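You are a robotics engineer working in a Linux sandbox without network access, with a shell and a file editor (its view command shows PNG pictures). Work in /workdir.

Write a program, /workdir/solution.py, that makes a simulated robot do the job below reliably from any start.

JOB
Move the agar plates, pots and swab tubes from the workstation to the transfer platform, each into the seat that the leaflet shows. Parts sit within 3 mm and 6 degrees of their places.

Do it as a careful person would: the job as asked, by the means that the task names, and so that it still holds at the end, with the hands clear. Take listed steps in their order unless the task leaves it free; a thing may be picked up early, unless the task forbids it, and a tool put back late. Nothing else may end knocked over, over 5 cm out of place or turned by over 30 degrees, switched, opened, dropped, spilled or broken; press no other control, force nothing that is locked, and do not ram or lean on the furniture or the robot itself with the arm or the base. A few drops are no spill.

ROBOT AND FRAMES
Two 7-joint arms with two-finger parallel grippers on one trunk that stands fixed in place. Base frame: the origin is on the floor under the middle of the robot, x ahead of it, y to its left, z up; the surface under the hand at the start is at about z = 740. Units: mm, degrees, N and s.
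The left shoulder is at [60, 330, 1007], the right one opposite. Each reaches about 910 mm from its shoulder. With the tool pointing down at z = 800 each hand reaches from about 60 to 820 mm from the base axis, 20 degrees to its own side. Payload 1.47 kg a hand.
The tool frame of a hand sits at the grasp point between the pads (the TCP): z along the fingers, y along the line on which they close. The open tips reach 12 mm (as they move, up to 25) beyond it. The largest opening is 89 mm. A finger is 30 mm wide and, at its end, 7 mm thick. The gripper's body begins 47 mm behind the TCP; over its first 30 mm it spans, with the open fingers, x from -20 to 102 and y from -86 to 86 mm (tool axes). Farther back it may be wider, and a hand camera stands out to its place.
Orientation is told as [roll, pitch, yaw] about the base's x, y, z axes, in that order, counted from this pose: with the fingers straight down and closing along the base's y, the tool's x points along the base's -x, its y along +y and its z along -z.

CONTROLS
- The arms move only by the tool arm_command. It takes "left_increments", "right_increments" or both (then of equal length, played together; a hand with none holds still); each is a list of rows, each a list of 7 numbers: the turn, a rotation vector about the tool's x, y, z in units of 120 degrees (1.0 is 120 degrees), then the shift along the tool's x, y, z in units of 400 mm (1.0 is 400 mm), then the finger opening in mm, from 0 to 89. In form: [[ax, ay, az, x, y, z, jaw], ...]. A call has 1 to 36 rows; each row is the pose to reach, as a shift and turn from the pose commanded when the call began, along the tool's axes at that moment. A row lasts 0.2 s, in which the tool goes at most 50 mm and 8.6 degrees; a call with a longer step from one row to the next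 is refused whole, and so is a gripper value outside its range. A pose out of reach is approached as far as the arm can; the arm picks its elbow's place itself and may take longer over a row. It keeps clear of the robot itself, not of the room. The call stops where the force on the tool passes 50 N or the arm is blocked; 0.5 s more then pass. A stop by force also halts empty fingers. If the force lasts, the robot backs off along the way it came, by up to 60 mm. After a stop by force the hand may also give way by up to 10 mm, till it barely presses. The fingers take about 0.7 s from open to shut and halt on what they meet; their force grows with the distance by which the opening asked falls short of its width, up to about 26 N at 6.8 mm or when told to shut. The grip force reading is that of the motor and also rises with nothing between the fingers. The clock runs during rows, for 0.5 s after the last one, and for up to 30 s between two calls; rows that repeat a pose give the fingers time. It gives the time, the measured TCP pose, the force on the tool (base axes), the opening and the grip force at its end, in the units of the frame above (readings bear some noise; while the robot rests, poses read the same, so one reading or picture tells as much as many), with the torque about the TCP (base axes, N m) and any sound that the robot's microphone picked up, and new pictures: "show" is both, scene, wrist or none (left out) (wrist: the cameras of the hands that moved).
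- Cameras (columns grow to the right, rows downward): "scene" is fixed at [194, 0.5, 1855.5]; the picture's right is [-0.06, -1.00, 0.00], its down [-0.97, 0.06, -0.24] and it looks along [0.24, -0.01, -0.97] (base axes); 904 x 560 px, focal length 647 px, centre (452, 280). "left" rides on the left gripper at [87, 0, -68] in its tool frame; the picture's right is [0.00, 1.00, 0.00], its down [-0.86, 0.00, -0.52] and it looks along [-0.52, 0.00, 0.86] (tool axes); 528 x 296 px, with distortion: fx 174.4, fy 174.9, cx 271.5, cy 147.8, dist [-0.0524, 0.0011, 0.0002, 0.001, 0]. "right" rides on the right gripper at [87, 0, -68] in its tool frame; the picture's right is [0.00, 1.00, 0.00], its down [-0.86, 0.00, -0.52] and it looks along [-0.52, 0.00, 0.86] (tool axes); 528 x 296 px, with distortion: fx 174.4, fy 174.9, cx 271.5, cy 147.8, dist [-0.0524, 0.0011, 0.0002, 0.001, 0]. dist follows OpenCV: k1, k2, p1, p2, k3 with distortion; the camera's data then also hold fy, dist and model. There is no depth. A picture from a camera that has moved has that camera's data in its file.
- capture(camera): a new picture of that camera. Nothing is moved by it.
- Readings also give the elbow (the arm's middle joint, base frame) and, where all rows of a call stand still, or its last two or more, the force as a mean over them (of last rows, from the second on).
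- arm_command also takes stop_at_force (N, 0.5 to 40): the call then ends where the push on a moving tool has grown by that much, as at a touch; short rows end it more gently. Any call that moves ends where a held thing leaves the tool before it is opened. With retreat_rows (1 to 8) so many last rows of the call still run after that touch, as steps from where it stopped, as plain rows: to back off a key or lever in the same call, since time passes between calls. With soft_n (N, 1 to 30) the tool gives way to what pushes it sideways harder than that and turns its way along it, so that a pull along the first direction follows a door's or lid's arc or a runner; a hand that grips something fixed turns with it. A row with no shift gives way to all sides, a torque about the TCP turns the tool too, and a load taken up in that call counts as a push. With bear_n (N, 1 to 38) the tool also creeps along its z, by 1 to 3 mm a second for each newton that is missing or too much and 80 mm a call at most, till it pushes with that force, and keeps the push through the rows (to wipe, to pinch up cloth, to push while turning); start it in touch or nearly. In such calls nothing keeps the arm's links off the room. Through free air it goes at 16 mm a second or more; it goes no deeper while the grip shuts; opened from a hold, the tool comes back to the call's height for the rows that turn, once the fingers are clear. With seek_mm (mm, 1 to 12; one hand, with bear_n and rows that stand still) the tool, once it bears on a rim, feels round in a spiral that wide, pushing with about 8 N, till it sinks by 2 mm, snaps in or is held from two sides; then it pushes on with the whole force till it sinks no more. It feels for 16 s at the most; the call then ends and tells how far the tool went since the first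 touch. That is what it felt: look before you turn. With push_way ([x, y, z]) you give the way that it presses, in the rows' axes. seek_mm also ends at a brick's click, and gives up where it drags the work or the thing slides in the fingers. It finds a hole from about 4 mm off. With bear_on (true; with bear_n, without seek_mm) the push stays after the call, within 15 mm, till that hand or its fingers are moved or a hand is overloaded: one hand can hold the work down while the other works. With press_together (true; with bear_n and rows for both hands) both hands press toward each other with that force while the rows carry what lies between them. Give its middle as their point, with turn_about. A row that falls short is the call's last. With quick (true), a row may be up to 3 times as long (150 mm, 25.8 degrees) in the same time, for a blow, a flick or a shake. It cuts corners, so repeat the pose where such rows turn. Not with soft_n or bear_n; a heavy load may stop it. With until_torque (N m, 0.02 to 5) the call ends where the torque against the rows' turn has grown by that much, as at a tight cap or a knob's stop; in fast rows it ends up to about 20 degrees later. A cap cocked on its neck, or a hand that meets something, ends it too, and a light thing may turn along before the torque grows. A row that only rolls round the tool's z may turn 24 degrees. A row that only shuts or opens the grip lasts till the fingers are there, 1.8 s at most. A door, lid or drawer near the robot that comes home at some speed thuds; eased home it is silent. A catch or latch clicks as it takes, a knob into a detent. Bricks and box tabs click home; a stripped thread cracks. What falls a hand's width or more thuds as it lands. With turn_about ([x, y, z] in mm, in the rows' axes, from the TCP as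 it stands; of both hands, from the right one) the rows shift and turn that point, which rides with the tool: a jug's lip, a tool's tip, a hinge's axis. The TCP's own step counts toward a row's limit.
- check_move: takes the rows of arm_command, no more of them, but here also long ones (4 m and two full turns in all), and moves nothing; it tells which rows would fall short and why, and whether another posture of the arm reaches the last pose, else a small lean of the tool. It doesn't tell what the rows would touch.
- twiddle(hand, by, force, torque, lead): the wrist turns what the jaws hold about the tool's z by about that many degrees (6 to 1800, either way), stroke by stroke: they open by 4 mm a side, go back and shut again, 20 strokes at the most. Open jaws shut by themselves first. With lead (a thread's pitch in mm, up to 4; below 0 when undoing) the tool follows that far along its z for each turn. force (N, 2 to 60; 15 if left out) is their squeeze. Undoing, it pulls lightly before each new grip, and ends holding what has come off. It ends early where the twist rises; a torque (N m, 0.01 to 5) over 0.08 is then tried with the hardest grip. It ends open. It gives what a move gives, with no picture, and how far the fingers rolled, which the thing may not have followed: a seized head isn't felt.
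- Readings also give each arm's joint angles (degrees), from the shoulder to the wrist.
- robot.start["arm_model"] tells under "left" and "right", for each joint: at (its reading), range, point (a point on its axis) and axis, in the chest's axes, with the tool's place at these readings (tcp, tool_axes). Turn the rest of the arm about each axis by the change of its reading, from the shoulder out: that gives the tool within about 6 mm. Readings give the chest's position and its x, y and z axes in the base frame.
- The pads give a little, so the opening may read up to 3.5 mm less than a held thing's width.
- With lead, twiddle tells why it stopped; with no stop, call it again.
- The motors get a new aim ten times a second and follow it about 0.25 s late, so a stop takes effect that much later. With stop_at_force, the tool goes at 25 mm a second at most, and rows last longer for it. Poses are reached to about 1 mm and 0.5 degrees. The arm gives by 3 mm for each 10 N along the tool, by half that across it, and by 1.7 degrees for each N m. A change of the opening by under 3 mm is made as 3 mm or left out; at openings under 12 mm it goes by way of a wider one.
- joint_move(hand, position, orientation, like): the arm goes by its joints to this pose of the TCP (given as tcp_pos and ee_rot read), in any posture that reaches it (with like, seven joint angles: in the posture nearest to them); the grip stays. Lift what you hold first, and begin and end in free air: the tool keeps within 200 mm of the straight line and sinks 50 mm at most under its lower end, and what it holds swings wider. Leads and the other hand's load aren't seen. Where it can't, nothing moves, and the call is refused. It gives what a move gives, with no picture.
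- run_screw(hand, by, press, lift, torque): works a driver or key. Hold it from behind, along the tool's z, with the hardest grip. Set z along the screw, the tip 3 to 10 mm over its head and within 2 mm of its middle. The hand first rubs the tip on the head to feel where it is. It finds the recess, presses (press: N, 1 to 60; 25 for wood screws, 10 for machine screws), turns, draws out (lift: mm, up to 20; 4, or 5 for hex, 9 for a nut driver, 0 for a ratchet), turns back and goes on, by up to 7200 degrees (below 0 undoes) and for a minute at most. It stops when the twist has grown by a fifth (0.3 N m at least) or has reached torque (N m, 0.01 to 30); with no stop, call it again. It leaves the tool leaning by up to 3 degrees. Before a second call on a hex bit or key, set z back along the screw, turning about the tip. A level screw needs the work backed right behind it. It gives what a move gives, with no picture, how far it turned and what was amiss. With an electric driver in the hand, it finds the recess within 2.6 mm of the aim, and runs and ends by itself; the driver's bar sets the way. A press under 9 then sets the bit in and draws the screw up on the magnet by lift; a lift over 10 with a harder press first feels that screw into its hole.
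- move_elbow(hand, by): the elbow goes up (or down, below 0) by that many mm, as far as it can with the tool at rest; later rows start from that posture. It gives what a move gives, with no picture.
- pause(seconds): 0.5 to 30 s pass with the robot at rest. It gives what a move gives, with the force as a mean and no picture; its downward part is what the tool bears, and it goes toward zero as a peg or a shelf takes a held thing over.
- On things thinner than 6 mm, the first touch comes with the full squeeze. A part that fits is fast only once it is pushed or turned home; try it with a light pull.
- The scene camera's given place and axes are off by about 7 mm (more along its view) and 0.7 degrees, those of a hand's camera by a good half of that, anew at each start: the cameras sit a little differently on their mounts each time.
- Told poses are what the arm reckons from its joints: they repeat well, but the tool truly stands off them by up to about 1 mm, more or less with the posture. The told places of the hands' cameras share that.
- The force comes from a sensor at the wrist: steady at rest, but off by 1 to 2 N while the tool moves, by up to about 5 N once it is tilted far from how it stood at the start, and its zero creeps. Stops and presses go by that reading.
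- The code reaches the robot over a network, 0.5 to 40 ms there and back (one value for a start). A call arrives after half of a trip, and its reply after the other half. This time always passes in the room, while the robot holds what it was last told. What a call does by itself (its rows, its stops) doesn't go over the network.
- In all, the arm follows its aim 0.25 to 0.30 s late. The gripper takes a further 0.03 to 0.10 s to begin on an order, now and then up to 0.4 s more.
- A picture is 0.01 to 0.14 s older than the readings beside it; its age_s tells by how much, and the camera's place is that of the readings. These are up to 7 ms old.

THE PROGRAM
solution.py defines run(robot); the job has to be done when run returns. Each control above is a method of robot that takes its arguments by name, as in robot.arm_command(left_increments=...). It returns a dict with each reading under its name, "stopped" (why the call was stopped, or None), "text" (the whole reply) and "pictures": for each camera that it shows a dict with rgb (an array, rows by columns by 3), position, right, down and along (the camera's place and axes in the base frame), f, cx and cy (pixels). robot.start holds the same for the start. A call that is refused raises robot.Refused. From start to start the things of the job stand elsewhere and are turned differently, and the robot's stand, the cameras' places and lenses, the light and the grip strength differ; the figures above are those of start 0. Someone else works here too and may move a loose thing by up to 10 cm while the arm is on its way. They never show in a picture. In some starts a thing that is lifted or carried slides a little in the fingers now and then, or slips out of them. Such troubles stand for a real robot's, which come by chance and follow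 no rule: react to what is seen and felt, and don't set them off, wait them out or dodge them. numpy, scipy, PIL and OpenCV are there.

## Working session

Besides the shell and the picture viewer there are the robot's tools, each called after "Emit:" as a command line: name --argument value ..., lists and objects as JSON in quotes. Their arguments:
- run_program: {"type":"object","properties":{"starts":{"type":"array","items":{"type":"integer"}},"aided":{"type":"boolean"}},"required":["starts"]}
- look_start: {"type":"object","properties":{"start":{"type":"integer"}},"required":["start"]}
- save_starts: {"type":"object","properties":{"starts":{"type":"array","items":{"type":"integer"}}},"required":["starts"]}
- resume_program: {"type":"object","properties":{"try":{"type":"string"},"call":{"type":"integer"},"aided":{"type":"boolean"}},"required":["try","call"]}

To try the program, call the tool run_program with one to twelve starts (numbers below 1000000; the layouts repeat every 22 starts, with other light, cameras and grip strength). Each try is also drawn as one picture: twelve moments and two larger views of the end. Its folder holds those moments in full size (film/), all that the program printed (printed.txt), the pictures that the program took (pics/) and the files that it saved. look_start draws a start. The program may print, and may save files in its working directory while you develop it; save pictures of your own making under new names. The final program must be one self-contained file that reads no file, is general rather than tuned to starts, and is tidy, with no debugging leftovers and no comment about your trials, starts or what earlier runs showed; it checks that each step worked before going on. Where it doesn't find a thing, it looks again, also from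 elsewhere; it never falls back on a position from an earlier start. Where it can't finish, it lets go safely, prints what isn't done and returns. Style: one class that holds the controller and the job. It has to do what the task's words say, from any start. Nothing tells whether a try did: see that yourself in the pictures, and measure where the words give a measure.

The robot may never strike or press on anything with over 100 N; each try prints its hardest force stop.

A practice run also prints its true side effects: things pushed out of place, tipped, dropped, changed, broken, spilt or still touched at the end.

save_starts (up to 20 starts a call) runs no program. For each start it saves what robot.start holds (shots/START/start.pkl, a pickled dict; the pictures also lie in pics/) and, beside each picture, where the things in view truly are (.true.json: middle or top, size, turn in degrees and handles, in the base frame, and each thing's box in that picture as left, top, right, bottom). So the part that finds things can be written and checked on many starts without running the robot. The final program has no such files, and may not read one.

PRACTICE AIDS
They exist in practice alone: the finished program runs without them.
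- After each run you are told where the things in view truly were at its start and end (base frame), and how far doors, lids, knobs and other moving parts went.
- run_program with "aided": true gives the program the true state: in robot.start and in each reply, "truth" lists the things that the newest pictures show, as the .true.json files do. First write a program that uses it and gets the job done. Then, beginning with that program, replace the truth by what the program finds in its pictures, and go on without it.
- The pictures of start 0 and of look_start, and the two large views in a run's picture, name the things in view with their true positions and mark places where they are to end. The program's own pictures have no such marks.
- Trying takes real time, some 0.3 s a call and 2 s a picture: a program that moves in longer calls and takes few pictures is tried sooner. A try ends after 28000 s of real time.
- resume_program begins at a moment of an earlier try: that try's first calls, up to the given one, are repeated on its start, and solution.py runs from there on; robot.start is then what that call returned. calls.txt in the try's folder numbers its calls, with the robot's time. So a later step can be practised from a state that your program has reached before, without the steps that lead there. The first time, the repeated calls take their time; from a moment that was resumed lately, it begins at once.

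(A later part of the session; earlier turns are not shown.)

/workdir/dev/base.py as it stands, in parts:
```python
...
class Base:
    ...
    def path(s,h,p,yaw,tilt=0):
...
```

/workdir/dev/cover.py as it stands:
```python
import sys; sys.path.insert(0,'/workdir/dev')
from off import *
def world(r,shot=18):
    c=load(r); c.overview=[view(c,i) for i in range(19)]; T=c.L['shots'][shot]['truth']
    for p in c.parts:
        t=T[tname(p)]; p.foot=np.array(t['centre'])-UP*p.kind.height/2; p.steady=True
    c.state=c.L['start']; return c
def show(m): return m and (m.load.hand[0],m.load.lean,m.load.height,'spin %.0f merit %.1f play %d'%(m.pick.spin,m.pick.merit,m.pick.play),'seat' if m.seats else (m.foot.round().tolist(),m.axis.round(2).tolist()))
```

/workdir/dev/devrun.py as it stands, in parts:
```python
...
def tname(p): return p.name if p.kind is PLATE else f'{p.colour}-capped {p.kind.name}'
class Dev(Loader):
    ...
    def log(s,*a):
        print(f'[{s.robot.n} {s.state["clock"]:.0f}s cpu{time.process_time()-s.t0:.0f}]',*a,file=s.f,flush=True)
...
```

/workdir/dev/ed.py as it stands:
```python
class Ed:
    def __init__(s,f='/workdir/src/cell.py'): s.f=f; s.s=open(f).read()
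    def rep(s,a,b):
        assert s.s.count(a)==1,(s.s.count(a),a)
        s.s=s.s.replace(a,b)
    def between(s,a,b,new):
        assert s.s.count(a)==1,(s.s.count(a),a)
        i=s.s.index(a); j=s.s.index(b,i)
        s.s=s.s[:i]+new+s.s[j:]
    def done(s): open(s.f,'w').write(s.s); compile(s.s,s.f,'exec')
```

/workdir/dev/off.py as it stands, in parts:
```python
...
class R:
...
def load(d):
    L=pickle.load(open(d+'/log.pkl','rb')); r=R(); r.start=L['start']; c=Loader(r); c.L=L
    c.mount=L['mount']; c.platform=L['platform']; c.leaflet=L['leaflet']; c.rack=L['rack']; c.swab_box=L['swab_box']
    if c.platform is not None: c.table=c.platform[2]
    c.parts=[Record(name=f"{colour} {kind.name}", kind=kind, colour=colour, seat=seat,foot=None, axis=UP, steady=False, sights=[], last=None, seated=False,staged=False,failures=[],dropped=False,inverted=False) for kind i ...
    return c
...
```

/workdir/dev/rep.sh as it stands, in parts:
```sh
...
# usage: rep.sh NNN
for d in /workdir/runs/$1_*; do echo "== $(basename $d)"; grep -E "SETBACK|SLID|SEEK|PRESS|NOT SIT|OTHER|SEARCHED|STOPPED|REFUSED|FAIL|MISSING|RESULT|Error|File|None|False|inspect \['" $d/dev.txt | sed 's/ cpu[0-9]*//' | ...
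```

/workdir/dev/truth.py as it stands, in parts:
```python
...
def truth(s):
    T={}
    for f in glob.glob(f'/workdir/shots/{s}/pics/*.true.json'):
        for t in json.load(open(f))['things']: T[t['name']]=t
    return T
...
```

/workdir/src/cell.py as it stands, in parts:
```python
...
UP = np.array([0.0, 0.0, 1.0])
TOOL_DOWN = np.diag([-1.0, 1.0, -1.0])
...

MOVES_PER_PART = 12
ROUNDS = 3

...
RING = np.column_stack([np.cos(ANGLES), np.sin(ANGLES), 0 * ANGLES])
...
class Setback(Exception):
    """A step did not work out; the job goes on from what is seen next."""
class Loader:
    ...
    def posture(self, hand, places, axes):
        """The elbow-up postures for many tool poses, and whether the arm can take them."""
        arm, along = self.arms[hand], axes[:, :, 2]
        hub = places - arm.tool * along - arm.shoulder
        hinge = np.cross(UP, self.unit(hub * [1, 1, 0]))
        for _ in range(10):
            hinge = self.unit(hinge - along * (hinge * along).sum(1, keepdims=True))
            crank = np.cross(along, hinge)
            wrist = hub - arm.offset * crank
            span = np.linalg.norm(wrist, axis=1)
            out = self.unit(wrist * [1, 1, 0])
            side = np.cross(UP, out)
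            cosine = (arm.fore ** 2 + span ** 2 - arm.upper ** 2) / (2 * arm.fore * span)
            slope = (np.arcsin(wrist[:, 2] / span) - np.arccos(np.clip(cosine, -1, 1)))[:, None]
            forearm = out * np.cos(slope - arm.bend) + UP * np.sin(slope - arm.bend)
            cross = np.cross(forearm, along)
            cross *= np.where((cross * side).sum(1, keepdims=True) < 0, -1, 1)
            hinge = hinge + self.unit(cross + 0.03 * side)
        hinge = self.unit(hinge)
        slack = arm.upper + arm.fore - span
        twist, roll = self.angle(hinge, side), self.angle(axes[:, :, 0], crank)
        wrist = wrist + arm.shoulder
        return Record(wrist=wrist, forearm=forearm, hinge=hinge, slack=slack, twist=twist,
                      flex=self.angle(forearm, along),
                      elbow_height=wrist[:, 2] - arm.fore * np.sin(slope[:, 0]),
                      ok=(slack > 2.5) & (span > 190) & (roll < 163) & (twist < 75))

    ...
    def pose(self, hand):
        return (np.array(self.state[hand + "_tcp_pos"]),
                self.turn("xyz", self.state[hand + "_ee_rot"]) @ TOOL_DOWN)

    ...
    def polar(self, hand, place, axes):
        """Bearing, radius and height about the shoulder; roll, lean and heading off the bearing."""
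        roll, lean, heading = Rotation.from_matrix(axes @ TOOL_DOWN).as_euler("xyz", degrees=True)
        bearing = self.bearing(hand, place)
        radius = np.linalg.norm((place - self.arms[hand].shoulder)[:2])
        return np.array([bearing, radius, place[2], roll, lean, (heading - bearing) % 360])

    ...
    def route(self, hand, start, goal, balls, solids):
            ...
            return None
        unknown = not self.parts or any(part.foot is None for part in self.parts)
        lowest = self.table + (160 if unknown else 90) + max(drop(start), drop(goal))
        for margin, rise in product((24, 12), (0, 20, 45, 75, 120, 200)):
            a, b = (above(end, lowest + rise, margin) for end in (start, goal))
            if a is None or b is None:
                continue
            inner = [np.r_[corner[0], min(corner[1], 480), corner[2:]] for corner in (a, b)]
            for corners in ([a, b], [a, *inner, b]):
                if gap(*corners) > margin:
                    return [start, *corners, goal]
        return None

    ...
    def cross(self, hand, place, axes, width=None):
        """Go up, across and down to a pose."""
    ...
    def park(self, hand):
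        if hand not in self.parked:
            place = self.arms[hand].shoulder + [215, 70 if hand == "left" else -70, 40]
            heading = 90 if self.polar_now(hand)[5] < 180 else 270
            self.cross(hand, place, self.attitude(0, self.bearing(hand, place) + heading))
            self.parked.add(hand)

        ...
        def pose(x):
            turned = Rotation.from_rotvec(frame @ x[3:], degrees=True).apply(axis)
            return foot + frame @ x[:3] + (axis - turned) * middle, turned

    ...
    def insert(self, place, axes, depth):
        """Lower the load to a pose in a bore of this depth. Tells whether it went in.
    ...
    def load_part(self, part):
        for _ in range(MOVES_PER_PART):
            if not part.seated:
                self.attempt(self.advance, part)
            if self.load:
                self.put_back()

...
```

```bash
cd /workdir && sed 's/ cpu[0-9]*//' runs/014_start0/dev.txt | tail -n +15 | cut -c1-200
```

```text
[45 84s] PLAN purple agar plate [626. 305. 740.] ('left', 62, 'spin 150 merit 9.1 play 18', array([380., -90., 787.]))
[45 84s] CROSS FAIL left [ -2. 555. 852.   0.  62. 152.] [-40. 420. 971.  -0.   0.  90.] [ -10.  -14.   46.  126.   12.   64. -100.] the left hand finds no clear way
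[45 84s] SETBACK the left hand finds no clear way
[45 84s] PLAN purple agar plate [626. 305. 740.] ('left', 62, 'spin 80 merit 9.0 play 18', array([380., -90., 787.]))
[47 101s]   sight 19 purple agar plate: err [-0.3  0.1 -0.2] tilt 0/0 steady n4
[49 104s]   sight 20 purple agar plate: err [-0.5  0.5 -0.2] tilt 0/0 steady n4
[54 111s] STOPPED arm_command stopped in row 19 (left hand): the held thing left the tool; the commanded pose is now the measured one
[54 115s] CROSS FAIL left [-56. 512. 813.  14. -49.  48.] [-52. 517. 876.  14. -41.  51.] [ 37.  19.  32. 119. -63.  64. -68.] the purple agar plate slipped out of the fingers
[54 115s] SETBACK the purple agar plate slipped out of the fingers
[56 115s] TRUTH purple agar plate [468.0, -23.0, 752.0] 10
[73 159s] views to 27
[73 159s] PLAN purple agar plate [468. -23. 740.] ('right', 62, 'spin 220 merit 10.8 play 18', array([380., -90., 787.]))
[101 202s] TRUTH purple agar plate [405.0, -107.0, 748.0] 0
[101 202s] PLAN purple agar plate [ 405. -107.  740.] ('right', 0, 'spin 100 merit 11.0 play 18', 'seat')
[104 210s]   sight 30 purple agar plate: err [-0.1 -0.7 -0.2] tilt 0/0 steady n0
[106 214s]   sight 31 purple agar plate: err [-0.2 -0.5 -0.2] tilt 0/0 steady n0
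[113 224s]    over rel(tool) [-0.2 -0.4  0.3] tilt 1 
[114 226s]    insert True [ 1.  -0.1 -0. ] calls 1
[117 229s] PLAN yellow agar plate [576.  69. 746.] ('right', 62, 'spin 220 merit 10.8 play 18', array([380., -90., 787.]))
[120 237s]   sight 33 yellow agar plate: err [-0.1 -1.7 -0.2] tilt 0/0 steady n4
[122 240s]   sight 34 yellow agar plate: err [-0.5 -2.  -0.2] tilt 0/0 steady n4
[137 260s] TRUTH yellow agar plate [358.0, -50.0, 748.0] 180
[137 260s] CROSS FAIL right [ 43. 355. 943.   0.  15. 180.] [ 41. 397. 834.  -0. -50. -86.] [ 115.   71.  -74.  103. -159.  -57.   88.] the right hand finds no clear way
[137 260s] CROSS FAIL right [ 43. 409. 950.   0.   0. 280.] [ 41. 397. 834.  -0. -50. -86.] [ 115.   71.  -74.  103. -159.  -57.   88.] the right hand finds no clear way
[137 260s] CROSS FAIL right [ 43. 409. 950.   0.   0.  80.] [ 41. 397. 834.  -0. -50. -86.] [ 115.   71.  -74.  103. -159.  -57.   88.] the right hand finds no clear way
[137 260s] CROSS FAIL right [ 43. 409. 800.   0.   0.  90.] [ 41. 397. 834.  -0. -50. -86.] [ 115.   71.  -74.  103. -159.  -57.   88.] the right hand finds no clear way
[137 260s] CROSS FAIL right [ 43. 409. 800.   0.   0. 270.] [ 41. 397. 834.  -0. -50. -86.] [ 115.   71.  -74.  103. -159.  -57.   88.] the right hand finds no clear way
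[137 260s] CROSS FAIL right [ -18.  226. 1047.    0.    0.   90.] [ 41. 397. 834.  -0. -50. -86.] [ 115.   71.  -74.  103. -159.  -57.   88.] the right hand finds no clear way
[137 260s] Traceback (most recent call last):
  File "/workdir/dev/exp2.py", line 28, in run
    try: d.run(); d.result()
         ~~~~~^^
  File "/workdir/dev/exp2.py", line 23, in run
    s.look_at(h,p.foot,d,l,hd)
    ~~~~~~~~~^^^^^^^^^^^^^^^^^
  File "/workdir/src/cell.py", line 650, in look_at
    self.park(HANDS[hand == "right"])
    ~~~~~~~~~^^^^^^^^^^^^^^^^^^^^^^^^
  File "/workdir/src/cell.py", line 492, in park
    self.cross(hand, place, self.attitude(0, self.bearing(hand, place) + heading))
    ~~~~~~~~~~^^^^^^^^^^^^^^^^^^^^^^^^^^^^^^^^^^^^^^^^^^^^^^^^^^^^^^^^^^^^^^^^^^^^
  File "/workdir/dev/devrun.py", line 38, in cross
    try: super().cross(hand,place,axes,width)
         ~~~~~~~~~~~~~^^^^^^^^^^^^^^^^^^^^^^^
  File "/workdir/src/cell.py", line 474, in cross
    raise Setback(f"the {hand} hand finds no clear way")
cell.Setback: the right hand finds no clear way
```

```bash
cd /workdir && python - <<'E'
import sys; sys.path.insert(0,'/workdir/dev')
from ed import Ed
e=Ed()
e.rep('''        wrist = wrist + arm.shoulder
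        return Record(wrist=wrist,''','''        bent = (np.cross(forearm, along) * side).sum(1) > LEAST_FLEX
        wrist = wrist + arm.shoulder
        return Record(wrist=wrist,''')
e.rep("ok=(slack > 2.5) & (span > 190) & (roll < 163) & (twist < 75))","ok=(slack > 2.5) & (span > 190) & (roll < 163) & (twist < 75) & bent)")
e.rep("MOVES_PER_PART = 12\n","LEAST_FLEX = 0.1\nMOVES_PER_PART = 12\n")
e.rep('''            for corners in ([a, b], [a, *inner, b]):
''','''            plumb = [np.r_[corner[:2], corner[2] + 20, 0, 0, corner[5]] for corner in inner]
            for corners in ([a, b], [a, *inner, b], [a, *plumb, b]):
''')
e.done()
E
cat dev/truth.py | head -30; cat > /tmp/t.py <<'E'
import sys; sys.path.insert(0,'/workdir/dev')
from off import *
c=load('runs/012_start1')
import glob
for r in sorted(glob.glob('runs/01[0-2]_*')):
    L=pickle.load(open(r+'/log.pkl','rb')); out=[]
    for s in L['shots']:
        h=s['h']; c.state=s['st']; p,R=c.pose(h); a=c.posture(h,p[None],R[None]); q=s['st'][h+'_joint angles']
        if q[5]<28: out.append((round(q[4]),round(q[5]),round(a.flex[0]),bool(a.ok[0])))
    print(r,out)
E
python /tmp/t.py
```

```text
import json,glob,numpy as np
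def truth(s):
    T={}
    for f in glob.glob(f'/workdir/shots/{s}/pics/*.true.json'):
        for t in json.load(open(f))['things']: T[t['name']]=t
    return T
if __name__=='__main__':
    for s in range(22):
        T=truth(s); o=[]
        for n,t in sorted(T.items(),key=lambda kv:kv[0][::-1]):
            k={'e':'P','t':'o'}[n[-1]] if 'tube' not in n else 't'
            if n=='leaflet': k='L'
            o.append(f"{n[:3]}{k}({t['centre'][0]:.0f},{t['centre'][1]:.0f}"+(f",z{t['centre'][2]:.0f},t{t['tilt']}" if t['tilt']>1 and k!='L' else '')+')')
        print(s,len(T),' '.join(o))
runs/010_start0 [(-4, 25, 25, True), (-3, 28, 28, True), (1, 24, 24, True), (1, 26, 26, True)]
runs/011_start0 [(-7, 24, 24, True), (-10, 22, 22, True), (-10, 21, 21, True), (-3, 28, 28, True), (-1, 24, 24, True), (-1, 16, 16, True), (-3, 16, 16, True), (-3, 23, 23, True)]
runs/012_start1 [(-35, 24, 20, True), (-23, 11, 10, True), (-12, 24, 23, True)]
runs/012_start2 [(-6, 26, 27, True), (-28, 20, 18, True), (14, 6, 6, True), (-9, 6, 6, True), (-16, 24, 23, True)]
runs/012_start4 [(5, 26, 26, True), (24, 6, 9, True), (-6, 26, 26, True)]
runs/012_start6 [(-13, 20, 20, True)]
```

```bash
cd /workdir && python - <<'E'
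import sys; sys.path.insert(0,'/workdir/dev')
from truth import truth
from off import *
for s,r in ((1,'012_start1'),(2,'012_start2'),(4,'012_start4'),(6,'012_start6'),(0,'011_start0')):
    T=truth(s); L=pickle.load(open(f'runs/{r}/log.pkl','rb'))
    print(s,[ (k,v['centre'],v.get('turn'),v.get('yaw')) for k,v in T.items() if 'plate' not in k and 'pot' not in k and 'tube' not in k],L['leaflet'].round(),L['platform'].round(),L['rack'].round(),L['swab_box'] and L['swab_box'].centre.round())
print(T['green-capped pot']); print(truth(2)['green-capped pot'],truth(2)['blue-capped pot'])
E
```

```text
1 [] [ 782. -217.  740.   -0.] [ 557. -235.  739.    0.] [729.  48. 739.  -0.] [907. 374. 779.]
2 [] [779. -33. 742.  -4.] [ 557. -134.  739.    0.] [729. 151. 739.   0.] [910. 471. 779.]
4 [] [ 735. -294.  741.   12.] [ 556. -233.  740.    0.] [730.  50. 740.   0.] [907. 375. 780.]
6 [('leaflet', [834.0, -484.0, 873.0], None, -85.0)] [ 735. -493.  741.    5.] [ 557. -434.  740.    0.] [ 729. -149.  740.    0.] [906. 180. 780.]
0 [] [ 709. -280.  741.    4.] [ 557. -235.  740.    0.] [729.  50. 740.  -0.] [908. 375. 780.]
{'name': 'green-capped pot', 'centre': [440.0, 297.0, 775.0], 'size': [42.0, 42.0, 71.0], 'yaw': 116.0, 'tilt': 0, 'foot_top_z': [740.0, 811.0], 'box': [273, 107, 292, 133]}
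{'name': 'green-capped pot', 'centre': [440.0, 281.0, 759.0], 'size': [42.0, 42.0, 71.0], 'yaw': 96.0, 'tilt': 86, 'foot_top_z': [729.0, 789.0], 'box': [218, 102, 238, 137]} {'name': 'blue-capped pot', 'centre': [564.0, 395.0, 775.0], 'size': [42.0, 42.0, 71.0], 'yaw': -145.0, 'tilt': 0, 'foot_top_z': [740.0, 811.0], 'box': [272, 155, 288, 184]}
```

```bash
cd /workdir && cat > dev/kin.py <<'E'
import sys,glob; sys.path.insert(0,'/workdir/dev')
from cover import *
import cell
class K(Loader):
    def play(s,hand,places,axes,settle=0,**o):
        s.parked.discard(hand); st=s.state=dict(s.state); st[hand+'_tcp_pos']=places[-1]
        st[hand+'_ee_rot']=Rotation.from_matrix(axes[-1]@TOOL_DOWN).as_euler('xyz',degrees=True)
        h=s.polar(hand,places[-1],axes[-1])[5]; st[hand+'_joint angles']=[0,0,0,0,0,60,(h-180)*(1 if hand=='left' else -1)]
        st[hand+'_width']=s.jaw[hand] or s.w; s.rowsn+=len(places); return False
    def tidy_arm(s,hand): pass
    def pick(s,load,stance): s.w=load.width; return super().pick(load,stance)
    def insert(s,place,axes,depth): s.play(s.load.hand,place[None],axes[None]); return True
    def sight(s,*a): return True
    def look(s,h): return None
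    def in_seat(s,*a): return True
    def follow(s,*a): return True
    def search(s,p): raise Setback('lost')
    def plan(s,part,*a,**k):
        m=super().plan(part,*a,**k); s.out.append(f"{part.colour[:3]}:"+(f"{m.load.hand[0]}{m.load.lean}{'' if m.seats else 's'}" if m else 'NONE')); return m
    def attempt(s,step,*a):
        try: step(*a)
        except Setback as e:
            if 'lost' not in str(e): s.out.append(f'!{e}')
def kin(r):
    c=world(r); c.__class__=K; c.out=[]; c.rowsn=0; T=c.L['shots'][18]['truth']
    for p in c.parts:
        t=T[tname(p)]
        if t['tilt']>45:
            p.axis=RING[8]; p.foot=np.array(t['centre'])+2*UP-p.axis*35.5
        p.steady=t['tilt']<2
    c.park('right'); c.park('left'); return c
if __name__=='__main__':
    for r in sys.argv[1:]:
        c=kin(r); t=time.time()
        for p in c.parts: c.load_part(p)
        print(r[5:],' '.join(c.out),'rows',c.rowsn,'cpu',round(time.time()-t),flush=True)
E
python dev/kin.py runs/012_start{1,2,4,6} runs/011_start0
```

```text
012_start1 pur:r0 yel:l15s yel:r0 red:r0s red:r0 bro:r25 blu:r0 ora:l0s ora:r0 gre:r0 gre:r15 bla:r25 pin:r15 rows 979 cpu 6
012_start2 pur:l0s pur:r0 yel:r15 red:l15s red:r0 bro:r0 blu:l0s blu:r0 ora:r0 gre:l60s gre:r0 gre:r35 bla:r35 pin:r25 rows 1116 cpu 5
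012_start4 pur:r15 yel:r0s yel:r0 red:l25s red:r0 bro:l0s bro:r0 blu:l15s blu:r0 ora:r0 gre:r0s gre:r0 gre:r15 bla:r25 pin:r15 rows 1047 cpu 6
012_start6 pur:r25 yel:r0 red:r0 bro:r0 blu:r0 ora:r35 gre:r45 gre:r0 bla:r15 pin:r0 rows 792 cpu 5
011_start0 pur:l0s pur:r0 yel:r0 red:r15 bro:r0 blu:r45 ora:r0 gre:r15 gre:r15 bla:r25 pin:r15 rows 794 cpu 4
```

Emit:
run_program --starts '[0]' --aided true

```text
start 0: the program ran to its end; ended at 2450 s after 1276 calls; force stops 0; side effects: none; picture: runs/015_start0/film.png
truly, at the start (base frame, mm): brown agar plate middle [366.0, 58.0, 748.0], turned 52.0 degrees; red agar plate middle [636.0, 176.0, 754.0], turned -70.0 degrees; yellow agar plate middle [576.0, 70.0, 754.0], turned 123.0 degrees; purple agar plate middle [626.0, 305.0, 748.0], turned -77.0 degrees; green-capped pot middle [440.0, 297.0, 775.0], turned 116.0 degrees; orange-capped pot middle [394.0, 168.0, 775.0], turned 165.0 degrees; blue-capped pot middle [711.0, 260.0, 775.0], turned 170.0 degrees; pink-capped swab tube middle [729.0, 5.0, 788.0], turned -90.0 degrees; black-capped swab tube middle [729.0, 95.0, 788.0], turned -90.0 degrees; green-capped swab tube middle [729.0, 50.0, 788.0], turned -90.0 degrees
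truly, at the end (base frame, mm): 
Setback: the purple agar plate slipped out of the fingers.
Setback: the purple agar plate did not go down where it should.
Setback: the purple agar plate did not go down where it should.
Setback: the purple agar plate did not go down where it should.
Setback: the purple agar plate did not go down where it should.
Setback: the purple agar plate did not go down where it should.
Setback: the purple agar plate did not go down where it should.
Setback: the purple agar plate did not go down where it should.
Setback: the purple agar plate did not go down where it should.
Setback: the purple agar plate did not go down where it should.
Setback: the purple agar plate did not go down where it should.
Setback: the purple agar plate did not go down where it should.
Setback: the purple agar plate did not go down where it should.
Setback: the fingers did not close on the yellow agar plate.
Setback: the fingers did not close on the yellow agar plate.
Setback: the fingers did not close on the yellow agar plate.
Setback: the fingers did not close on the yellow agar plate.
Setback: the yellow agar plate is not where it was.
Setback: the yellow agar plate slipped out of the fingers.
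Setback: the fingers did not close on the red agar plate.
Setback: the fingers did not close on the red agar plate.
Setback: the fingers did not close on the red agar plate.
Setback: the fingers did not close on the red agar plate.
Setback: the red agar plate is not where it was.
Setback: the red agar plate is not where it was.
Setback: the red agar plate is not where it was.
Setback: the red agar plate is not where it was.
Setback: the red agar plate is not where it was.
Setback: the red agar plate is not where it was.
Setback: the red agar plate slipped out of the fingers.
Setback: the red agar plate is not where it was.
Setback: the red agar plate is not where it was.
Setback: the red agar plate is not where it was.
Setback: the red agar plate is not where it was.
Setback: the red agar plate is not where it was.
Setback: the fingers did not close on the brown agar plate.
Setback: the fingers did not close on the brown agar plate.
Setback: the fingers did not close on the brown agar plate.
Setback: the fingers did not close on the brown agar plate.
Setback: the brown agar plate is not where it was.
```

```bash
cd /workdir && sed 's/ cpu[0-9]*//' runs/015_start0/dev.txt | tail -n +15 | grep -v "sight\|insert" | cut -c1-180
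```

```text
[45 84s] PLAN purple agar plate [626. 305. 740.] ('left', 62, 'spin 80 merit 9.0 play 18', array([380., -90., 787.]))
[59 120s] TRUTH purple agar plate [358.0, -80.0, 748.0] 180
[77 166s] views to 27
[77 166s] PLAN purple agar plate [358. -80. 740.] ('right', 62, 'spin 320 merit 9.2 play 18', array([380., -90., 787.]))
[86 183s] STOPPED arm_command stopped in row 3 (right hand): the held thing left the tool; the commanded pose is now the measured one
[86 184s] SETBACK the purple agar plate slipped out of the fingers
[88 184s] TRUTH purple agar plate [358.0, -78.0, 748.0] 180
[88 184s] PLAN purple agar plate [358. -78. 740.] ('right', 0, 'spin 210 merit 11.0 play 18', 'seat')
[99 205s]    over rel(tool) [ 3.6 -1.3 -1.3] tilt 177 SLID
[101 207s]    SEEK
[107 220s]    SEEK
[113 236s]    SEEK
[116 247s] SETBACK the purple agar plate did not go down where it should
[119 251s]    over rel(tool) [ 3.6 -0.6 -1.8] tilt 176 SLID
[122 256s] PLAN purple agar plate [380. -90. 740.] ('right', 0, 'spin 100 merit 11.0 play 18', 'seat')
[134 271s]    over rel(tool) [1.8 0.5 0.1] tilt 180 SLID
[136 274s]    SEEK
[142 292s]    SEEK
[147 302s]    SEEK
[150 311s] SETBACK the purple agar plate did not go down where it should
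[153 316s]    over rel(tool) [ 2.1 -0.3 -0.4] tilt 179 SLID
[156 321s] PLAN purple agar plate [380. -90. 740.] ('right', 0, 'spin 100 merit 11.0 play 18', 'seat')
[167 336s]    over rel(tool) [ 2.1  0.  -0.4] tilt 180 SLID
[169 339s]    SEEK
[175 355s]    SEEK
[180 364s]    SEEK
[183 382s] SETBACK the purple agar plate did not go down where it should
[186 386s]    over rel(tool) [2.  0.4 4.2] tilt 179 SLID
[189 391s] PLAN purple agar plate [380. -90. 740.] ('right', 0, 'spin 100 merit 11.0 play 18', 'seat')
[200 406s]    over rel(tool) [ 1.3 -1.1 -1.5] tilt 177 SLID
[202 408s]    SEEK
[208 417s]    SEEK
[214 425s]    SEEK
[217 437s] SETBACK the purple agar plate did not go down where it should
[220 441s]    over rel(tool) [ 0.8 -1.  -1.8] tilt 176 SLID
[223 446s] PLAN purple agar plate [380. -90. 740.] ('right', 0, 'spin 100 merit 11.0 play 18', 'seat')
[234 460s]    over rel(tool) [ 1.3  0.1 -0.8] tilt 180 SLID
[236 462s]    SEEK
[241 480s]    SEEK
[246 491s]    SEEK
[249 509s] SETBACK the purple agar plate did not go down where it should
[252 513s]    over rel(tool) [ 1.5 -0.5  0.6] tilt 178 SLID
[255 518s] PLAN purple agar plate [380. -90. 740.] ('right', 0, 'spin 100 merit 11.0 play 18', 'seat')
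[266 532s]    over rel(tool) [ 1.9 -0.5  0.2] tilt 180 SLID
[268 534s]    SEEK
[273 554s]    SEEK
[278 567s]    SEEK
[281 576s] SETBACK the purple agar plate did not go down where it should
[284 579s]    over rel(tool) [ 2.4 -0.5  0.6] tilt 179 SLID
[287 584s] PLAN purple agar plate [380. -90. 740.] ('right', 0, 'spin 100 merit 11.0 play 18', 'seat')
[298 599s]    over rel(tool) [ 1.6  0.2 -0.6] tilt 180 SLID
[300 601s]    SEEK
[306 619s]    SEEK
[311 633s]    SEEK
[314 649s] SETBACK the purple agar plate did not go down where it should
[317 652s]    over rel(tool) [ 1.8  0.  -0.7] tilt 174 SLID
[320 657s] PLAN purple agar plate [380. -90. 740.] ('right', 0, 'spin 100 merit 11.0 play 18', 'seat')
[331 671s]    over rel(tool) [ 1.6  0.4 -0.1] tilt 180 SLID
[333 674s]    SEEK
[339 692s]    SEEK
[344 708s]    SEEK
[347 724s] SETBACK the purple agar plate did not go down where it should
[350 728s]    over rel(tool) [1.4 0.3 1.8] tilt 178 SLID
[353 733s] PLAN purple agar plate [380. -90. 740.] ('right', 0, 'spin 100 merit 11.0 play 18', 'seat')
[364 747s]    over rel(tool) [ 2.2 -0.7 -1. ] tilt 178 SLID
[366 750s]    SEEK
[371 760s]    SEEK
[376 771s]    SEEK
[379 780s] SETBACK the purple agar plate did not go down where it should
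[382 784s]    over rel(tool) [ 1.9 -0.3  0.6] tilt 179 SLID
[385 788s] PLAN purple agar plate [380. -90. 740.] ('right', 0, 'spin 100 merit 11.0 play 18', 'seat')
[396 803s]    over rel(tool) [1.6 0.3 2.9] tilt 177 SLID
[398 805s]    SEEK
[403 824s]    SEEK
[408 834s]    SEEK
[411 839s] SETBACK the purple agar plate did not go down where it should
[414 843s]    over rel(tool) [1.2 0.6 2.3] tilt 177 SLID
[417 848s] PLAN purple agar plate [380. -90. 740.] ('right', 0, 'spin 100 merit 11.0 play 18', 'seat')
[428 862s]    over rel(tool) [ 1.8  0.  -0.2] tilt 179 SLID
[430 865s]    SEEK
[435 872s]    SEEK
[440 882s]    SEEK
[443 899s] SETBACK the purple agar plate did not go down where it should
[446 903s]    over rel(tool) [2.  0.6 4. ] tilt 180 SLID
[449 908s] PLAN purple agar plate [380. -90. 740.] ('right', 0, 'spin 100 merit 11.0 play 18', 'seat')
[460 922s]    over rel(tool) [ 0.9 -0.6 -1. ] tilt 178 SLID
[462 924s]    SEEK
[467 932s]    SEEK
[473 941s]    SEEK
[476 947s] SETBACK the purple agar plate did not go down where it should
[479 951s]    over rel(tool) [ 0.7 -1.  -0.9] tilt 178 SLID
[482 956s] PLAN yellow agar plate [575.  69. 746.] ('right', 62, 'spin 140 merit 8.4 play 18', array([ 380., -240.,  787.]))
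[498 983s] TRUTH yellow agar plate [576.0, 70.0, 754.0] 0
[516 1027s] views to 134
[516 1027s] PLAN yellow agar plate [576.  70. 746.] ('right', 62, 'spin 140 merit 8.5 play 18', array([ 380., -240.,  787.]))
[531 1055s] SETBACK the fingers did not close on the yellow agar plate
[531 1055s] PLAN yellow agar plate [576.  70. 746.] ('right', 62, 'spin 140 merit 4.5 play 18', array([ 380., -240.,  787.]))
[550 1080s] SETBACK the fingers did not close on the yellow agar plate
[550 1080s] PLAN yellow agar plate [576.  70. 746.] ('left', 62, 'spin 230 merit 8.4 play 18', array([ 380., -240.,  787.]))
[570 1112s] SETBACK the fingers did not close on the yellow agar plate
[570 1112s] PLAN yellow agar plate [576.  70. 746.] ('left', 62, 'spin 230 merit 4.4 play 18', array([ 380., -240.,  787.]))
[578 1124s] SETBACK the fingers did not close on the yellow agar plate
[580 1124s] TRUTH yellow agar plate [576.0, 70.0, 754.0] 0
[580 1124s] PLAN yellow agar plate [576.  70. 746.] ('right', 0, 'spin 100 merit 11.0 play 18', 'seat')
[594 1146s] SETBACK the yellow agar plate is not where it was
[608 1167s]   SEARCHED 144 yellow agar plate: err [-170.4 -344.5   -6.3] tilt 0/0 steady n1 [576.0, 70.0, 754.0]
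[608 1167s] PLAN yellow agar plate [ 406. -275.  740.] ('right', 0, 'spin 140 merit 11.0 play 18', 'seat')
[635 1200s] STOPPED arm_command stopped in row 5 (right hand): the held thing left the tool; the commanded pose is now the measured one
[635 1201s] CROSS FAIL right [  6. 500. 849.   0.   0.  64.] [  8. 425. 858.   0.   0.  97.] [-132.   -1.  140.  136.    1.   44.   82.] the yellow agar plate slipped out of the fi
[635 1201s] SETBACK the yellow agar plate slipped out of the fingers
[640 1209s]   SEARCHED 147 yellow agar plate: err [-124.7 -347.4   -6.3] tilt 0/0 steady n1 [576.0, 70.0, 754.0]
[640 1209s] PLAN yellow agar plate [ 451. -277.  740.] ('right', 0, 'spin 140 merit 11.0 play 18', 'seat')
[650 1224s]    over rel(tool) [-329.8  100.6   73.3] tilt 0 SLID
[654 1229s] PLAN red agar plate [635. 176. 746.] ('right', 62, 'spin 160 merit 7.2 play 18', array([ 380., -240.,  787.]))
[670 1257s] TRUTH red agar plate [636.0, 176.0, 754.0] 0
[688 1299s] views to 159
[688 1299s] PLAN red agar plate [636. 176. 746.] ('right', 62, 'spin 160 merit 7.1 play 18', array([ 380., -240.,  787.]))
[698 1321s] SETBACK the fingers did not close on the red agar plate
[698 1321s] PLAN red agar plate [636. 176. 746.] ('right', 62, 'spin 160 merit 3.1 play 18', array([ 380., -240.,  787.]))
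[706 1334s] SETBACK the fingers did not close on the red agar plate
[706 1334s] PLAN red agar plate [636. 176. 746.] ('left', 62, 'spin 260 merit 8.9 play 18', array([ 380., -240.,  787.]))
[715 1355s] SETBACK the fingers did not close on the red agar plate
[715 1355s] PLAN red agar plate [636. 176. 746.] ('left', 62, 'spin 260 merit 4.9 play 18', array([ 380., -240.,  787.]))
[723 1368s] SETBACK the fingers did not close on the red agar plate
[725 1368s] TRUTH red agar plate [636.0, 176.0, 754.0] 0
[725 1368s] PLAN red agar plate [636. 176. 746.] ('right', 15, 'spin 220 merit 9.8 play 18', 'seat')
[728 1378s] SETBACK the red agar plate is not where it was
[760 1446s]   SEARCHED 181 red agar plate: err [-298.9   33.8   -6.3] tilt 0/0 steady n2 [636.0, 176.0, 754.0]
[760 1446s] PLAN red agar plate [337. 210. 740.] ('right', 0, 'spin 0 merit 11.0 play 18', 'seat')
[764 1460s] SETBACK the red agar plate is not where it was
[796 1520s]   SEARCHED 195 red agar plate: err [-298.8   33.5   -6.3] tilt 0/0 steady n2 [636.0, 176.0, 754.0]
[796 1520s] PLAN red agar plate [337. 210. 740.] ('right', 0, 'spin 130 merit 11.0 play 18', 'seat')
[799 1531s] SETBACK the red agar plate is not where it was
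[833 1598s]   SEARCHED 209 red agar plate: err [-299.    33.9   -6.3] tilt 0/0 steady n2 [636.0, 176.0, 754.0]
[833 1598s] PLAN red agar plate [337. 210. 740.] ('right', 0, 'spin 0 merit 11.0 play 18', 'seat')
[837 1612s] SETBACK the red agar plate is not where it was
[881 1692s]   SEARCHED 228 red agar plate: err [-309.5   44.3   -6.3] tilt 0/0 steady n3 [636.0, 176.0, 754.0]
[881 1692s] PLAN red agar plate [326. 220. 740.] ('right', 0, 'spin 130 merit 11.0 play 18', 'seat')
[883 1696s] SETBACK the red agar plate is not where it was
[918 1765s]   SEARCHED 242 red agar plate: err [-295.1   31.    -6.3] tilt 0/0 steady n2 [636.0, 176.0, 754.0]
[918 1765s] PLAN red agar plate [341. 207. 740.] ('right', 0, 'spin 0 merit 11.0 play 18', 'seat')
[922 1779s] SETBACK the red agar plate is not where it was
[938 1815s]   SEARCHED 249 red agar plate: err [-291.4 -394.6   -6.3] tilt 0/0 steady n1 [636.0, 176.0, 754.0]
[938 1815s] PLAN red agar plate [ 345. -219.  740.] ('right', 0, 'spin 90 merit 11.0 play 18', 'seat')
[947 1830s] STOPPED arm_command stopped in row 2 (right hand): the held thing left the tool; the commanded pose is now the measured one
[947 1831s] CROSS FAIL right [ 15. 515. 849.   0.   0.  65.] [ 22. 307. 860.  -0.  -0.  68.] [ 22. -23.   0. 158.   0.  44. 112.] the red agar plate slipped out of the fingers
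[947 1831s] SETBACK the red agar plate slipped out of the fingers
[991 1908s]   SEARCHED 269 red agar plate: err [-314.8   48.7   -6.3] tilt 0/0 steady n3 [636.0, 176.0, 754.0]
[991 1908s] PLAN red agar plate [321. 225. 740.] ('right', 0, 'spin 0 merit 11.0 play 18', 'seat')
[994 1915s] SETBACK the red agar plate is not where it was
[1026 1975s]   SEARCHED 283 red agar plate: err [-298.    31.5   -6.3] tilt 0/0 steady n2 [636.0, 176.0, 754.0]
[1026 1975s] PLAN red agar plate [338. 208. 740.] ('right', 0, 'spin 130 merit 11.0 play 18', 'seat')
[1029 1986s] SETBACK the red agar plate is not where it was
[1075 2073s]   SEARCHED 302 red agar plate: err [-316.3   49.4   -6.3] tilt 0/0 steady n3 [636.0, 176.0, 754.0]
[1075 2073s] PLAN red agar plate [320. 225. 740.] ('right', 0, 'spin 0 merit 11.0 play 18', 'seat')
[1078 2080s] SETBACK the red agar plate is not where it was
[1110 2141s]   SEARCHED 316 red agar plate: err [-297.9   31.6   -6.3] tilt 0/0 steady n2 [636.0, 176.0, 754.0]
[1110 2141s] PLAN red agar plate [338. 208. 740.] ('right', 0, 'spin 130 merit 11.0 play 18', 'seat')
[1113 2152s] SETBACK the red agar plate is not where it was
[1160 2240s]   SEARCHED 335 red agar plate: err [-316.6   49.6   -6.3] tilt 0/0 steady n3 [636.0, 176.0, 754.0]
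[1160 2240s] PLAN red agar plate [319. 226. 740.] ('right', 0, 'spin 0 merit 11.0 play 18', 'seat')
[1163 2246s] SETBACK the red agar plate is not where it was
[1163 2246s] PLAN brown agar plate [366.  57. 740.] ('right', 62, 'spin 320 merit 8.8 play 18', array([ 380., -240.,  787.]))
[1180 2272s] TRUTH brown agar plate [366.0, 58.0, 748.0] 0
[1197 2312s] views to 345
[1197 2312s] PLAN brown agar plate [366.  58. 740.] ('right', 62, 'spin 320 merit 8.8 play 18', array([ 380., -240.,  787.]))
[1206 2332s] SETBACK the fingers did not close on the brown agar plate
[1206 2332s] PLAN brown agar plate [366.  58. 740.] ('right', 62, 'spin 150 merit 8.5 play 18', array([ 380., -240.,  787.]))
[1216 2354s] SETBACK the fingers did not close on the brown agar plate
[1216 2354s] PLAN brown agar plate [366.  58. 740.] ('left', 62, 'spin 250 merit 9.5 play 18', array([ 380., -240.,  787.]))
[1221 2365s] REFUSED joint_move it found no way there; nothing moved
[1228 2376s] SETBACK the fingers did not close on the brown agar plate
[1228 2376s] PLAN brown agar plate [366.  58. 740.] ('left', 62, 'spin 210 merit 8.2 play 18', array([ 380., -240.,  787.]))
[1232 2379s] REFUSED joint_move it found no way there; nothing moved
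[1234 2382s] REFUSED joint_move it found no way there; nothing moved
[1241 2393s] SETBACK the fingers did not close on the brown agar plate
[1243 2393s] TRUTH brown agar plate [366.0, 58.0, 748.0] 0
[1243 2393s] PLAN brown agar plate [366.  58. 740.] ('right', 0, 'spin 120 merit 11.0 play 18', 'seat')
[1252 2406s] SETBACK the brown agar plate is not where it was
[1257 2420s]   SEARCHED 356 brown agar plate: err [ -22.  -272.9   -0.3] tilt 0/0 steady n2 [366.0, 58.0, 748.0]
[1257 2420s] PLAN brown agar plate [ 344. -215.  740.] ('right', 0, 'spin 160 merit 11.0 play 18', 'seat')
[1260 2428s] PLAN brown agar plate [ 401. -271.  740.] ('right', 0, 'spin 70 merit 11.0 play 18', 'seat')
[1271 2444s]    over rel(tool) [-175.4  190.8   81.1] tilt 0 SLID
[1276 2450s] RESULT pur[-176, 261, -51]t178! yel[19, 344, -46]t0 red[80, 372, -46]t0! bro[-190, 176, -52]t0 blu[67, 495, -52]t0! ora[-249, 340, -52]t0! gre[-203, 406, -52]t0! gre[8
```

View /workdir/runs/015_start0/film.png

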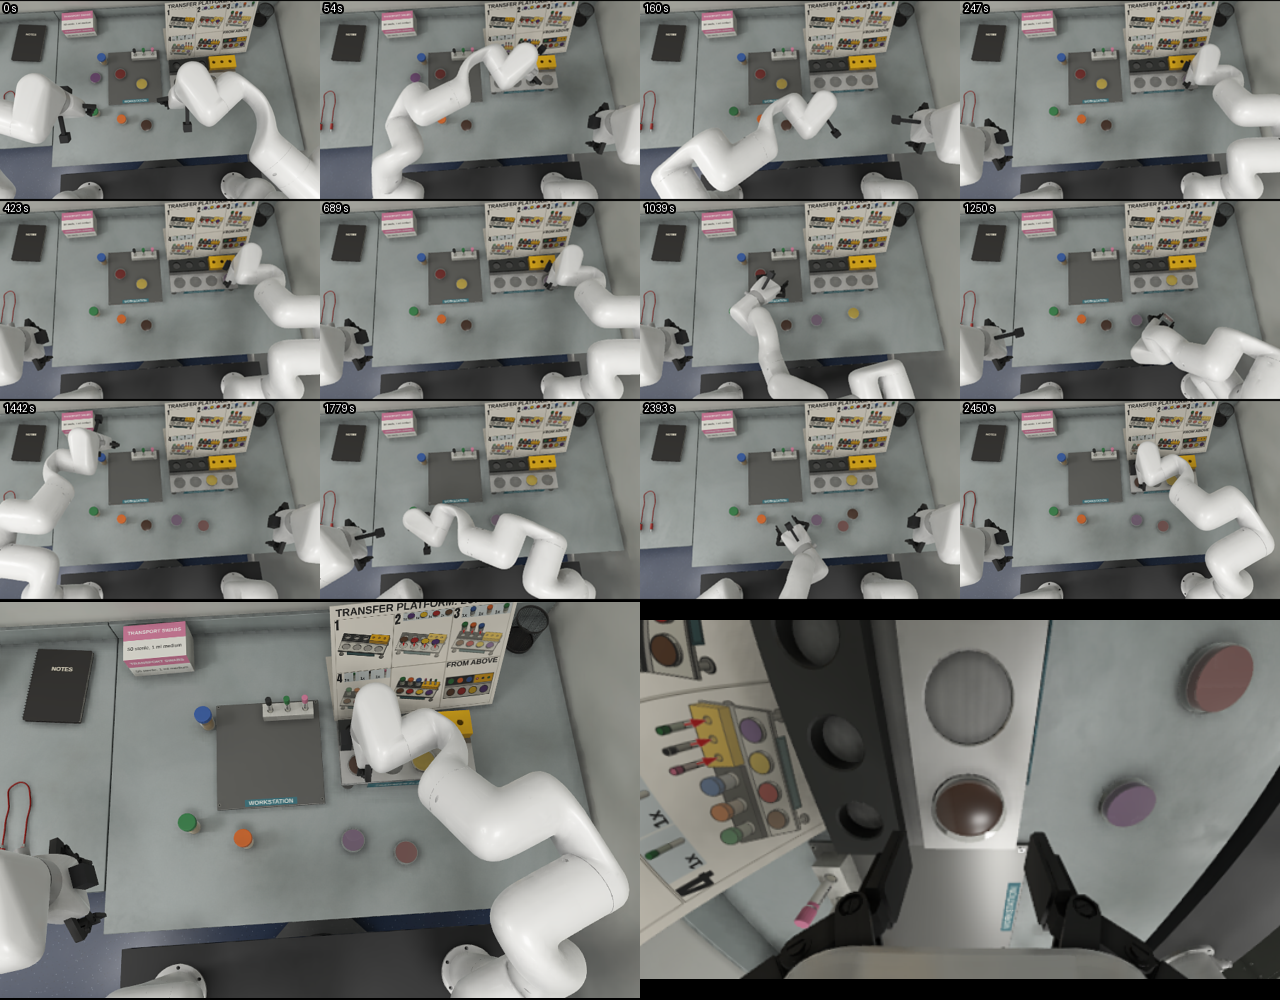

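```bash
cd /workdir && python - <<'E'
import pickle,numpy as np
L=pickle.load(open('runs/015_start0/log.pkl','rb'))
for i,s in enumerate(L['shots']):
    if 18<i<34 or (i%8==0 and i<128) or 122<i<140:
        h=s['h']; st=s['st']
        print(i,h[0],s['call'],np.round(st[h+'_tcp_pos']).astype(int).tolist(),np.round(st[h+'_joint angles']).astype(int).tolist(),st.get('chest position'),np.round(st['chest axes'][0],2).tolist() if 'chest axes' in st else None)
E
```

```text
0 r 3 [504, -207, 1001] [34, -12, -14, 127, -15, 53, -133] [-0.1, -0.1, 1007.2] [1.0, 0.0, 0.0]
8 r 20 [380, -60, 969] [52, -10, -12, 127, -2, 62, 92] [-0.1, -0.1, 1007.2] [1.0, 0.0, 0.0]
16 l 41 [704, 217, 949] [-5, 21, 17, 103, -11, 32, 7] [-0.1, -0.1, 1007.2] [1.0, 0.0, 0.0]
19 l 47 [628, 319, 852] [-38, 53, 30, 78, 32, 84, -126] [-0.1, -0.1, 1007.2] [1.0, 0.0, 0.0]
20 l 49 [628, 318, 804] [-37, 59, 28, 77, 30, 81, -128] [-0.1, -0.1, 1007.2] [1.0, 0.0, 0.0]
21 r 62 [317, -115, 942] [54, -38, -14, 158, -13, 45, 10] [-0.1, -0.1, 1007.2] [1.0, 0.0, 0.0]
22 r 64 [358, -80, 950] [82, -19, -39, 135, -14, 61, -88] [-0.1, -0.1, 1007.2] [1.0, 0.0, 0.0]
23 r 66 [358, -81, 950] [56, -15, -15, 135, -4, 60, 103] [-0.1, -0.1, 1007.2] [1.0, 0.0, 0.0]
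24 r 68 [358, -80, 800] [55, 3, -15, 145, 1, 32, 89] [-0.1, -0.1, 1007.2] [1.0, 0.0, 0.0]
25 r 71 [358, -81, 799] [56, 3, -16, 146, 1, 32, -91] [-0.1, -0.1, 1007.2] [1.0, 0.0, 0.0]
26 l 75 [359, -79, 940] [38, 9, 17, 112, -3, 60, -88] [-0.1, -0.1, 1007.2] [1.0, 0.0, 0.0]
27 l 77 [358, -80, 810] [53, 20, 1, 119, -1, 41, 90] [-0.1, -0.1, 1007.2] [1.0, 0.0, 0.0]
28 r 81 [368, -89, 852] [33, 26, -22, 118, 50, 93, -156] [-0.1, -0.1, 1007.2] [1.0, 0.0, 0.0]
29 r 83 [368, -88, 804] [31, 33, -20, 116, 52, 90, -160] [-0.1, -0.1, 1007.2] [1.0, 0.0, 0.0]
30 r 91 [358, -78, 853] [20, -5, 20, 143, 3, 42, 8] [-0.1, -0.1, 1007.2] [1.0, 0.0, 0.0]
31 r 93 [356, -80, 803] [20, 2, 20, 145, -1, 33, 11] [-0.1, -0.1, 1007.2] [1.0, 0.0, 0.0]
32 r 101 [558, -352, 827] [2, 17, -4, 121, 2, 43, 116] [-0.1, -0.1, 1007.2] [1.0, 0.0, 0.0]
33 r 103 [554, -340, 826] [3, 16, -4, 123, 2, 41, 118] [-0.2, -0.0, 1007.2] [1.0, 0.0, 0.0]
40 r 136 [558, -352, 825] [2, 17, -5, 121, 2, 43, 116] [-0.1, -0.1, 1007.2] [1.0, 0.0, 0.0]
48 r 169 [557, -352, 824] [3, 17, -5, 121, 2, 42, 116] [-0.1, -0.1, 1007.2] [1.0, 0.0, 0.0]
56 r 202 [557, -351, 825] [2, 17, -5, 121, 2, 42, 116] [-0.1, -0.1, 1007.2] [1.0, 0.0, 0.0]
64 r 236 [557, -352, 825] [3, 17, -6, 121, 2, 42, 116] [-0.1, -0.1, 1007.2] [1.0, 0.0, 0.0]
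72 r 268 [557, -352, 824] [4, 17, -6, 121, 2, 42, 116] [-0.1, -0.1, 1007.2] [1.0, 0.0, 0.0]
80 r 300 [558, -352, 824] [4, 17, -7, 121, 3, 42, 105] [-0.1, -0.1, 1007.2] [1.0, 0.0, 0.0]
88 r 333 [557, -352, 824] [4, 17, -7, 121, 3, 42, 116] [-0.1, -0.1, 1007.2] [1.0, 0.0, 0.0]
96 r 366 [558, -351, 826] [5, 17, -8, 121, 3, 43, 115] [-0.1, -0.1, 1007.2] [1.0, 0.0, 0.0]
104 r 398 [558, -350, 828] [5, 17, -8, 121, 3, 43, 116] [-0.1, -0.1, 1007.2] [1.0, 0.0, 0.0]
112 r 430 [558, -351, 824] [5, 17, -8, 121, 3, 42, 115] [-0.1, -0.1, 1007.2] [1.0, 0.0, 0.0]
120 r 462 [558, -351, 826] [5, 17, -7, 121, 3, 43, 116] [-0.1, -0.1, 1007.2] [1.0, 0.0, 0.0]
123 r 469 [554, -351, 827] [5, 16, -8, 122, 3, 42, 117] [-0.1, -0.0, 1007.2] [1.0, 0.0, 0.0]
124 r 473 [557, -351, 826] [5, 17, -8, 121, 3, 43, 116] [-0.1, -0.1, 1007.2] [1.0, 0.0, 0.0]
125 r 475 [557, -350, 825] [6, 17, -8, 121, 3, 42, 117] [-0.1, -0.1, 1007.2] [1.0, 0.0, 0.0]
126 r 485 [565, 78, 858] [55, 51, 3, 76, -65, 81, 126] [-0.1, -0.1, 1007.2] [1.0, 0.0, 0.0]
127 r 487 [565, 77, 809] [56, 55, 2, 75, -66, 78, 130] [-0.1, -0.1, 1007.2] [1.0, 0.0, 0.0]
128 r 501 [534, 37, 949] [23, 16, 16, 105, -6, 44, 4] [-0.1, -0.1, 1007.2] [1.0, 0.0, 0.0]
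129 r 503 [576, 70, 956] [21, 42, 29, 63, -19, 80, -90] [-0.1, -0.1, 1007.2] [1.0, 0.0, 0.0]
130 r 505 [576, 69, 956] [40, 39, -5, 64, 3, 77, 98] [-0.1, -0.1, 1007.2] [1.0, 0.0, 0.0]
131 r 507 [576, 69, 804] [40, 46, -3, 77, 2, 58, 89] [-0.1, -0.1, 1007.2] [1.0, 0.0, 0.0]
132 r 510 [575, 70, 805] [18, 50, 28, 76, -24, 60, -77] [-0.1, -0.1, 1007.2] [1.0, 0.0, 0.0]
133 l 513 [577, 70, 946] [40, 22, -16, 92, 6, 66, -94] [-0.1, -0.1, 1007.2] [1.0, 0.0, 0.0]
134 l 516 [575, 69, 816] [47, 33, -24, 101, 17, 50, 79] [-0.1, -0.1, 1007.2] [1.0, 0.0, 0.0]
135 r 525 [564, 79, 857] [-107, -53, 156, 78, -46, 70, 120] [-0.1, -0.1, 1007.2] [1.0, 0.0, 0.0]
136 r 527 [566, 78, 809] [-103, -60, 149, 76, -39, 64, 120] [-0.1, -0.1, 1007.2] [1.0, 0.0, 0.0]
137 r 544 [565, 79, 859] [-109, -52, 159, 78, -48, 70, 121] [-0.1, -0.1, 1007.2] [1.0, 0.0, 0.0]
138 r 546 [565, 79, 809] [-103, -60, 149, 76, -39, 64, 120] [-0.1, -0.1, 1007.2] [1.0, 0.0, 0.0]
139 l 564 [567, 58, 859] [33, 38, 19, 98, -73, 84, 137] [-0.1, -0.1, 1007.2] [1.0, 0.0, 0.0]
```

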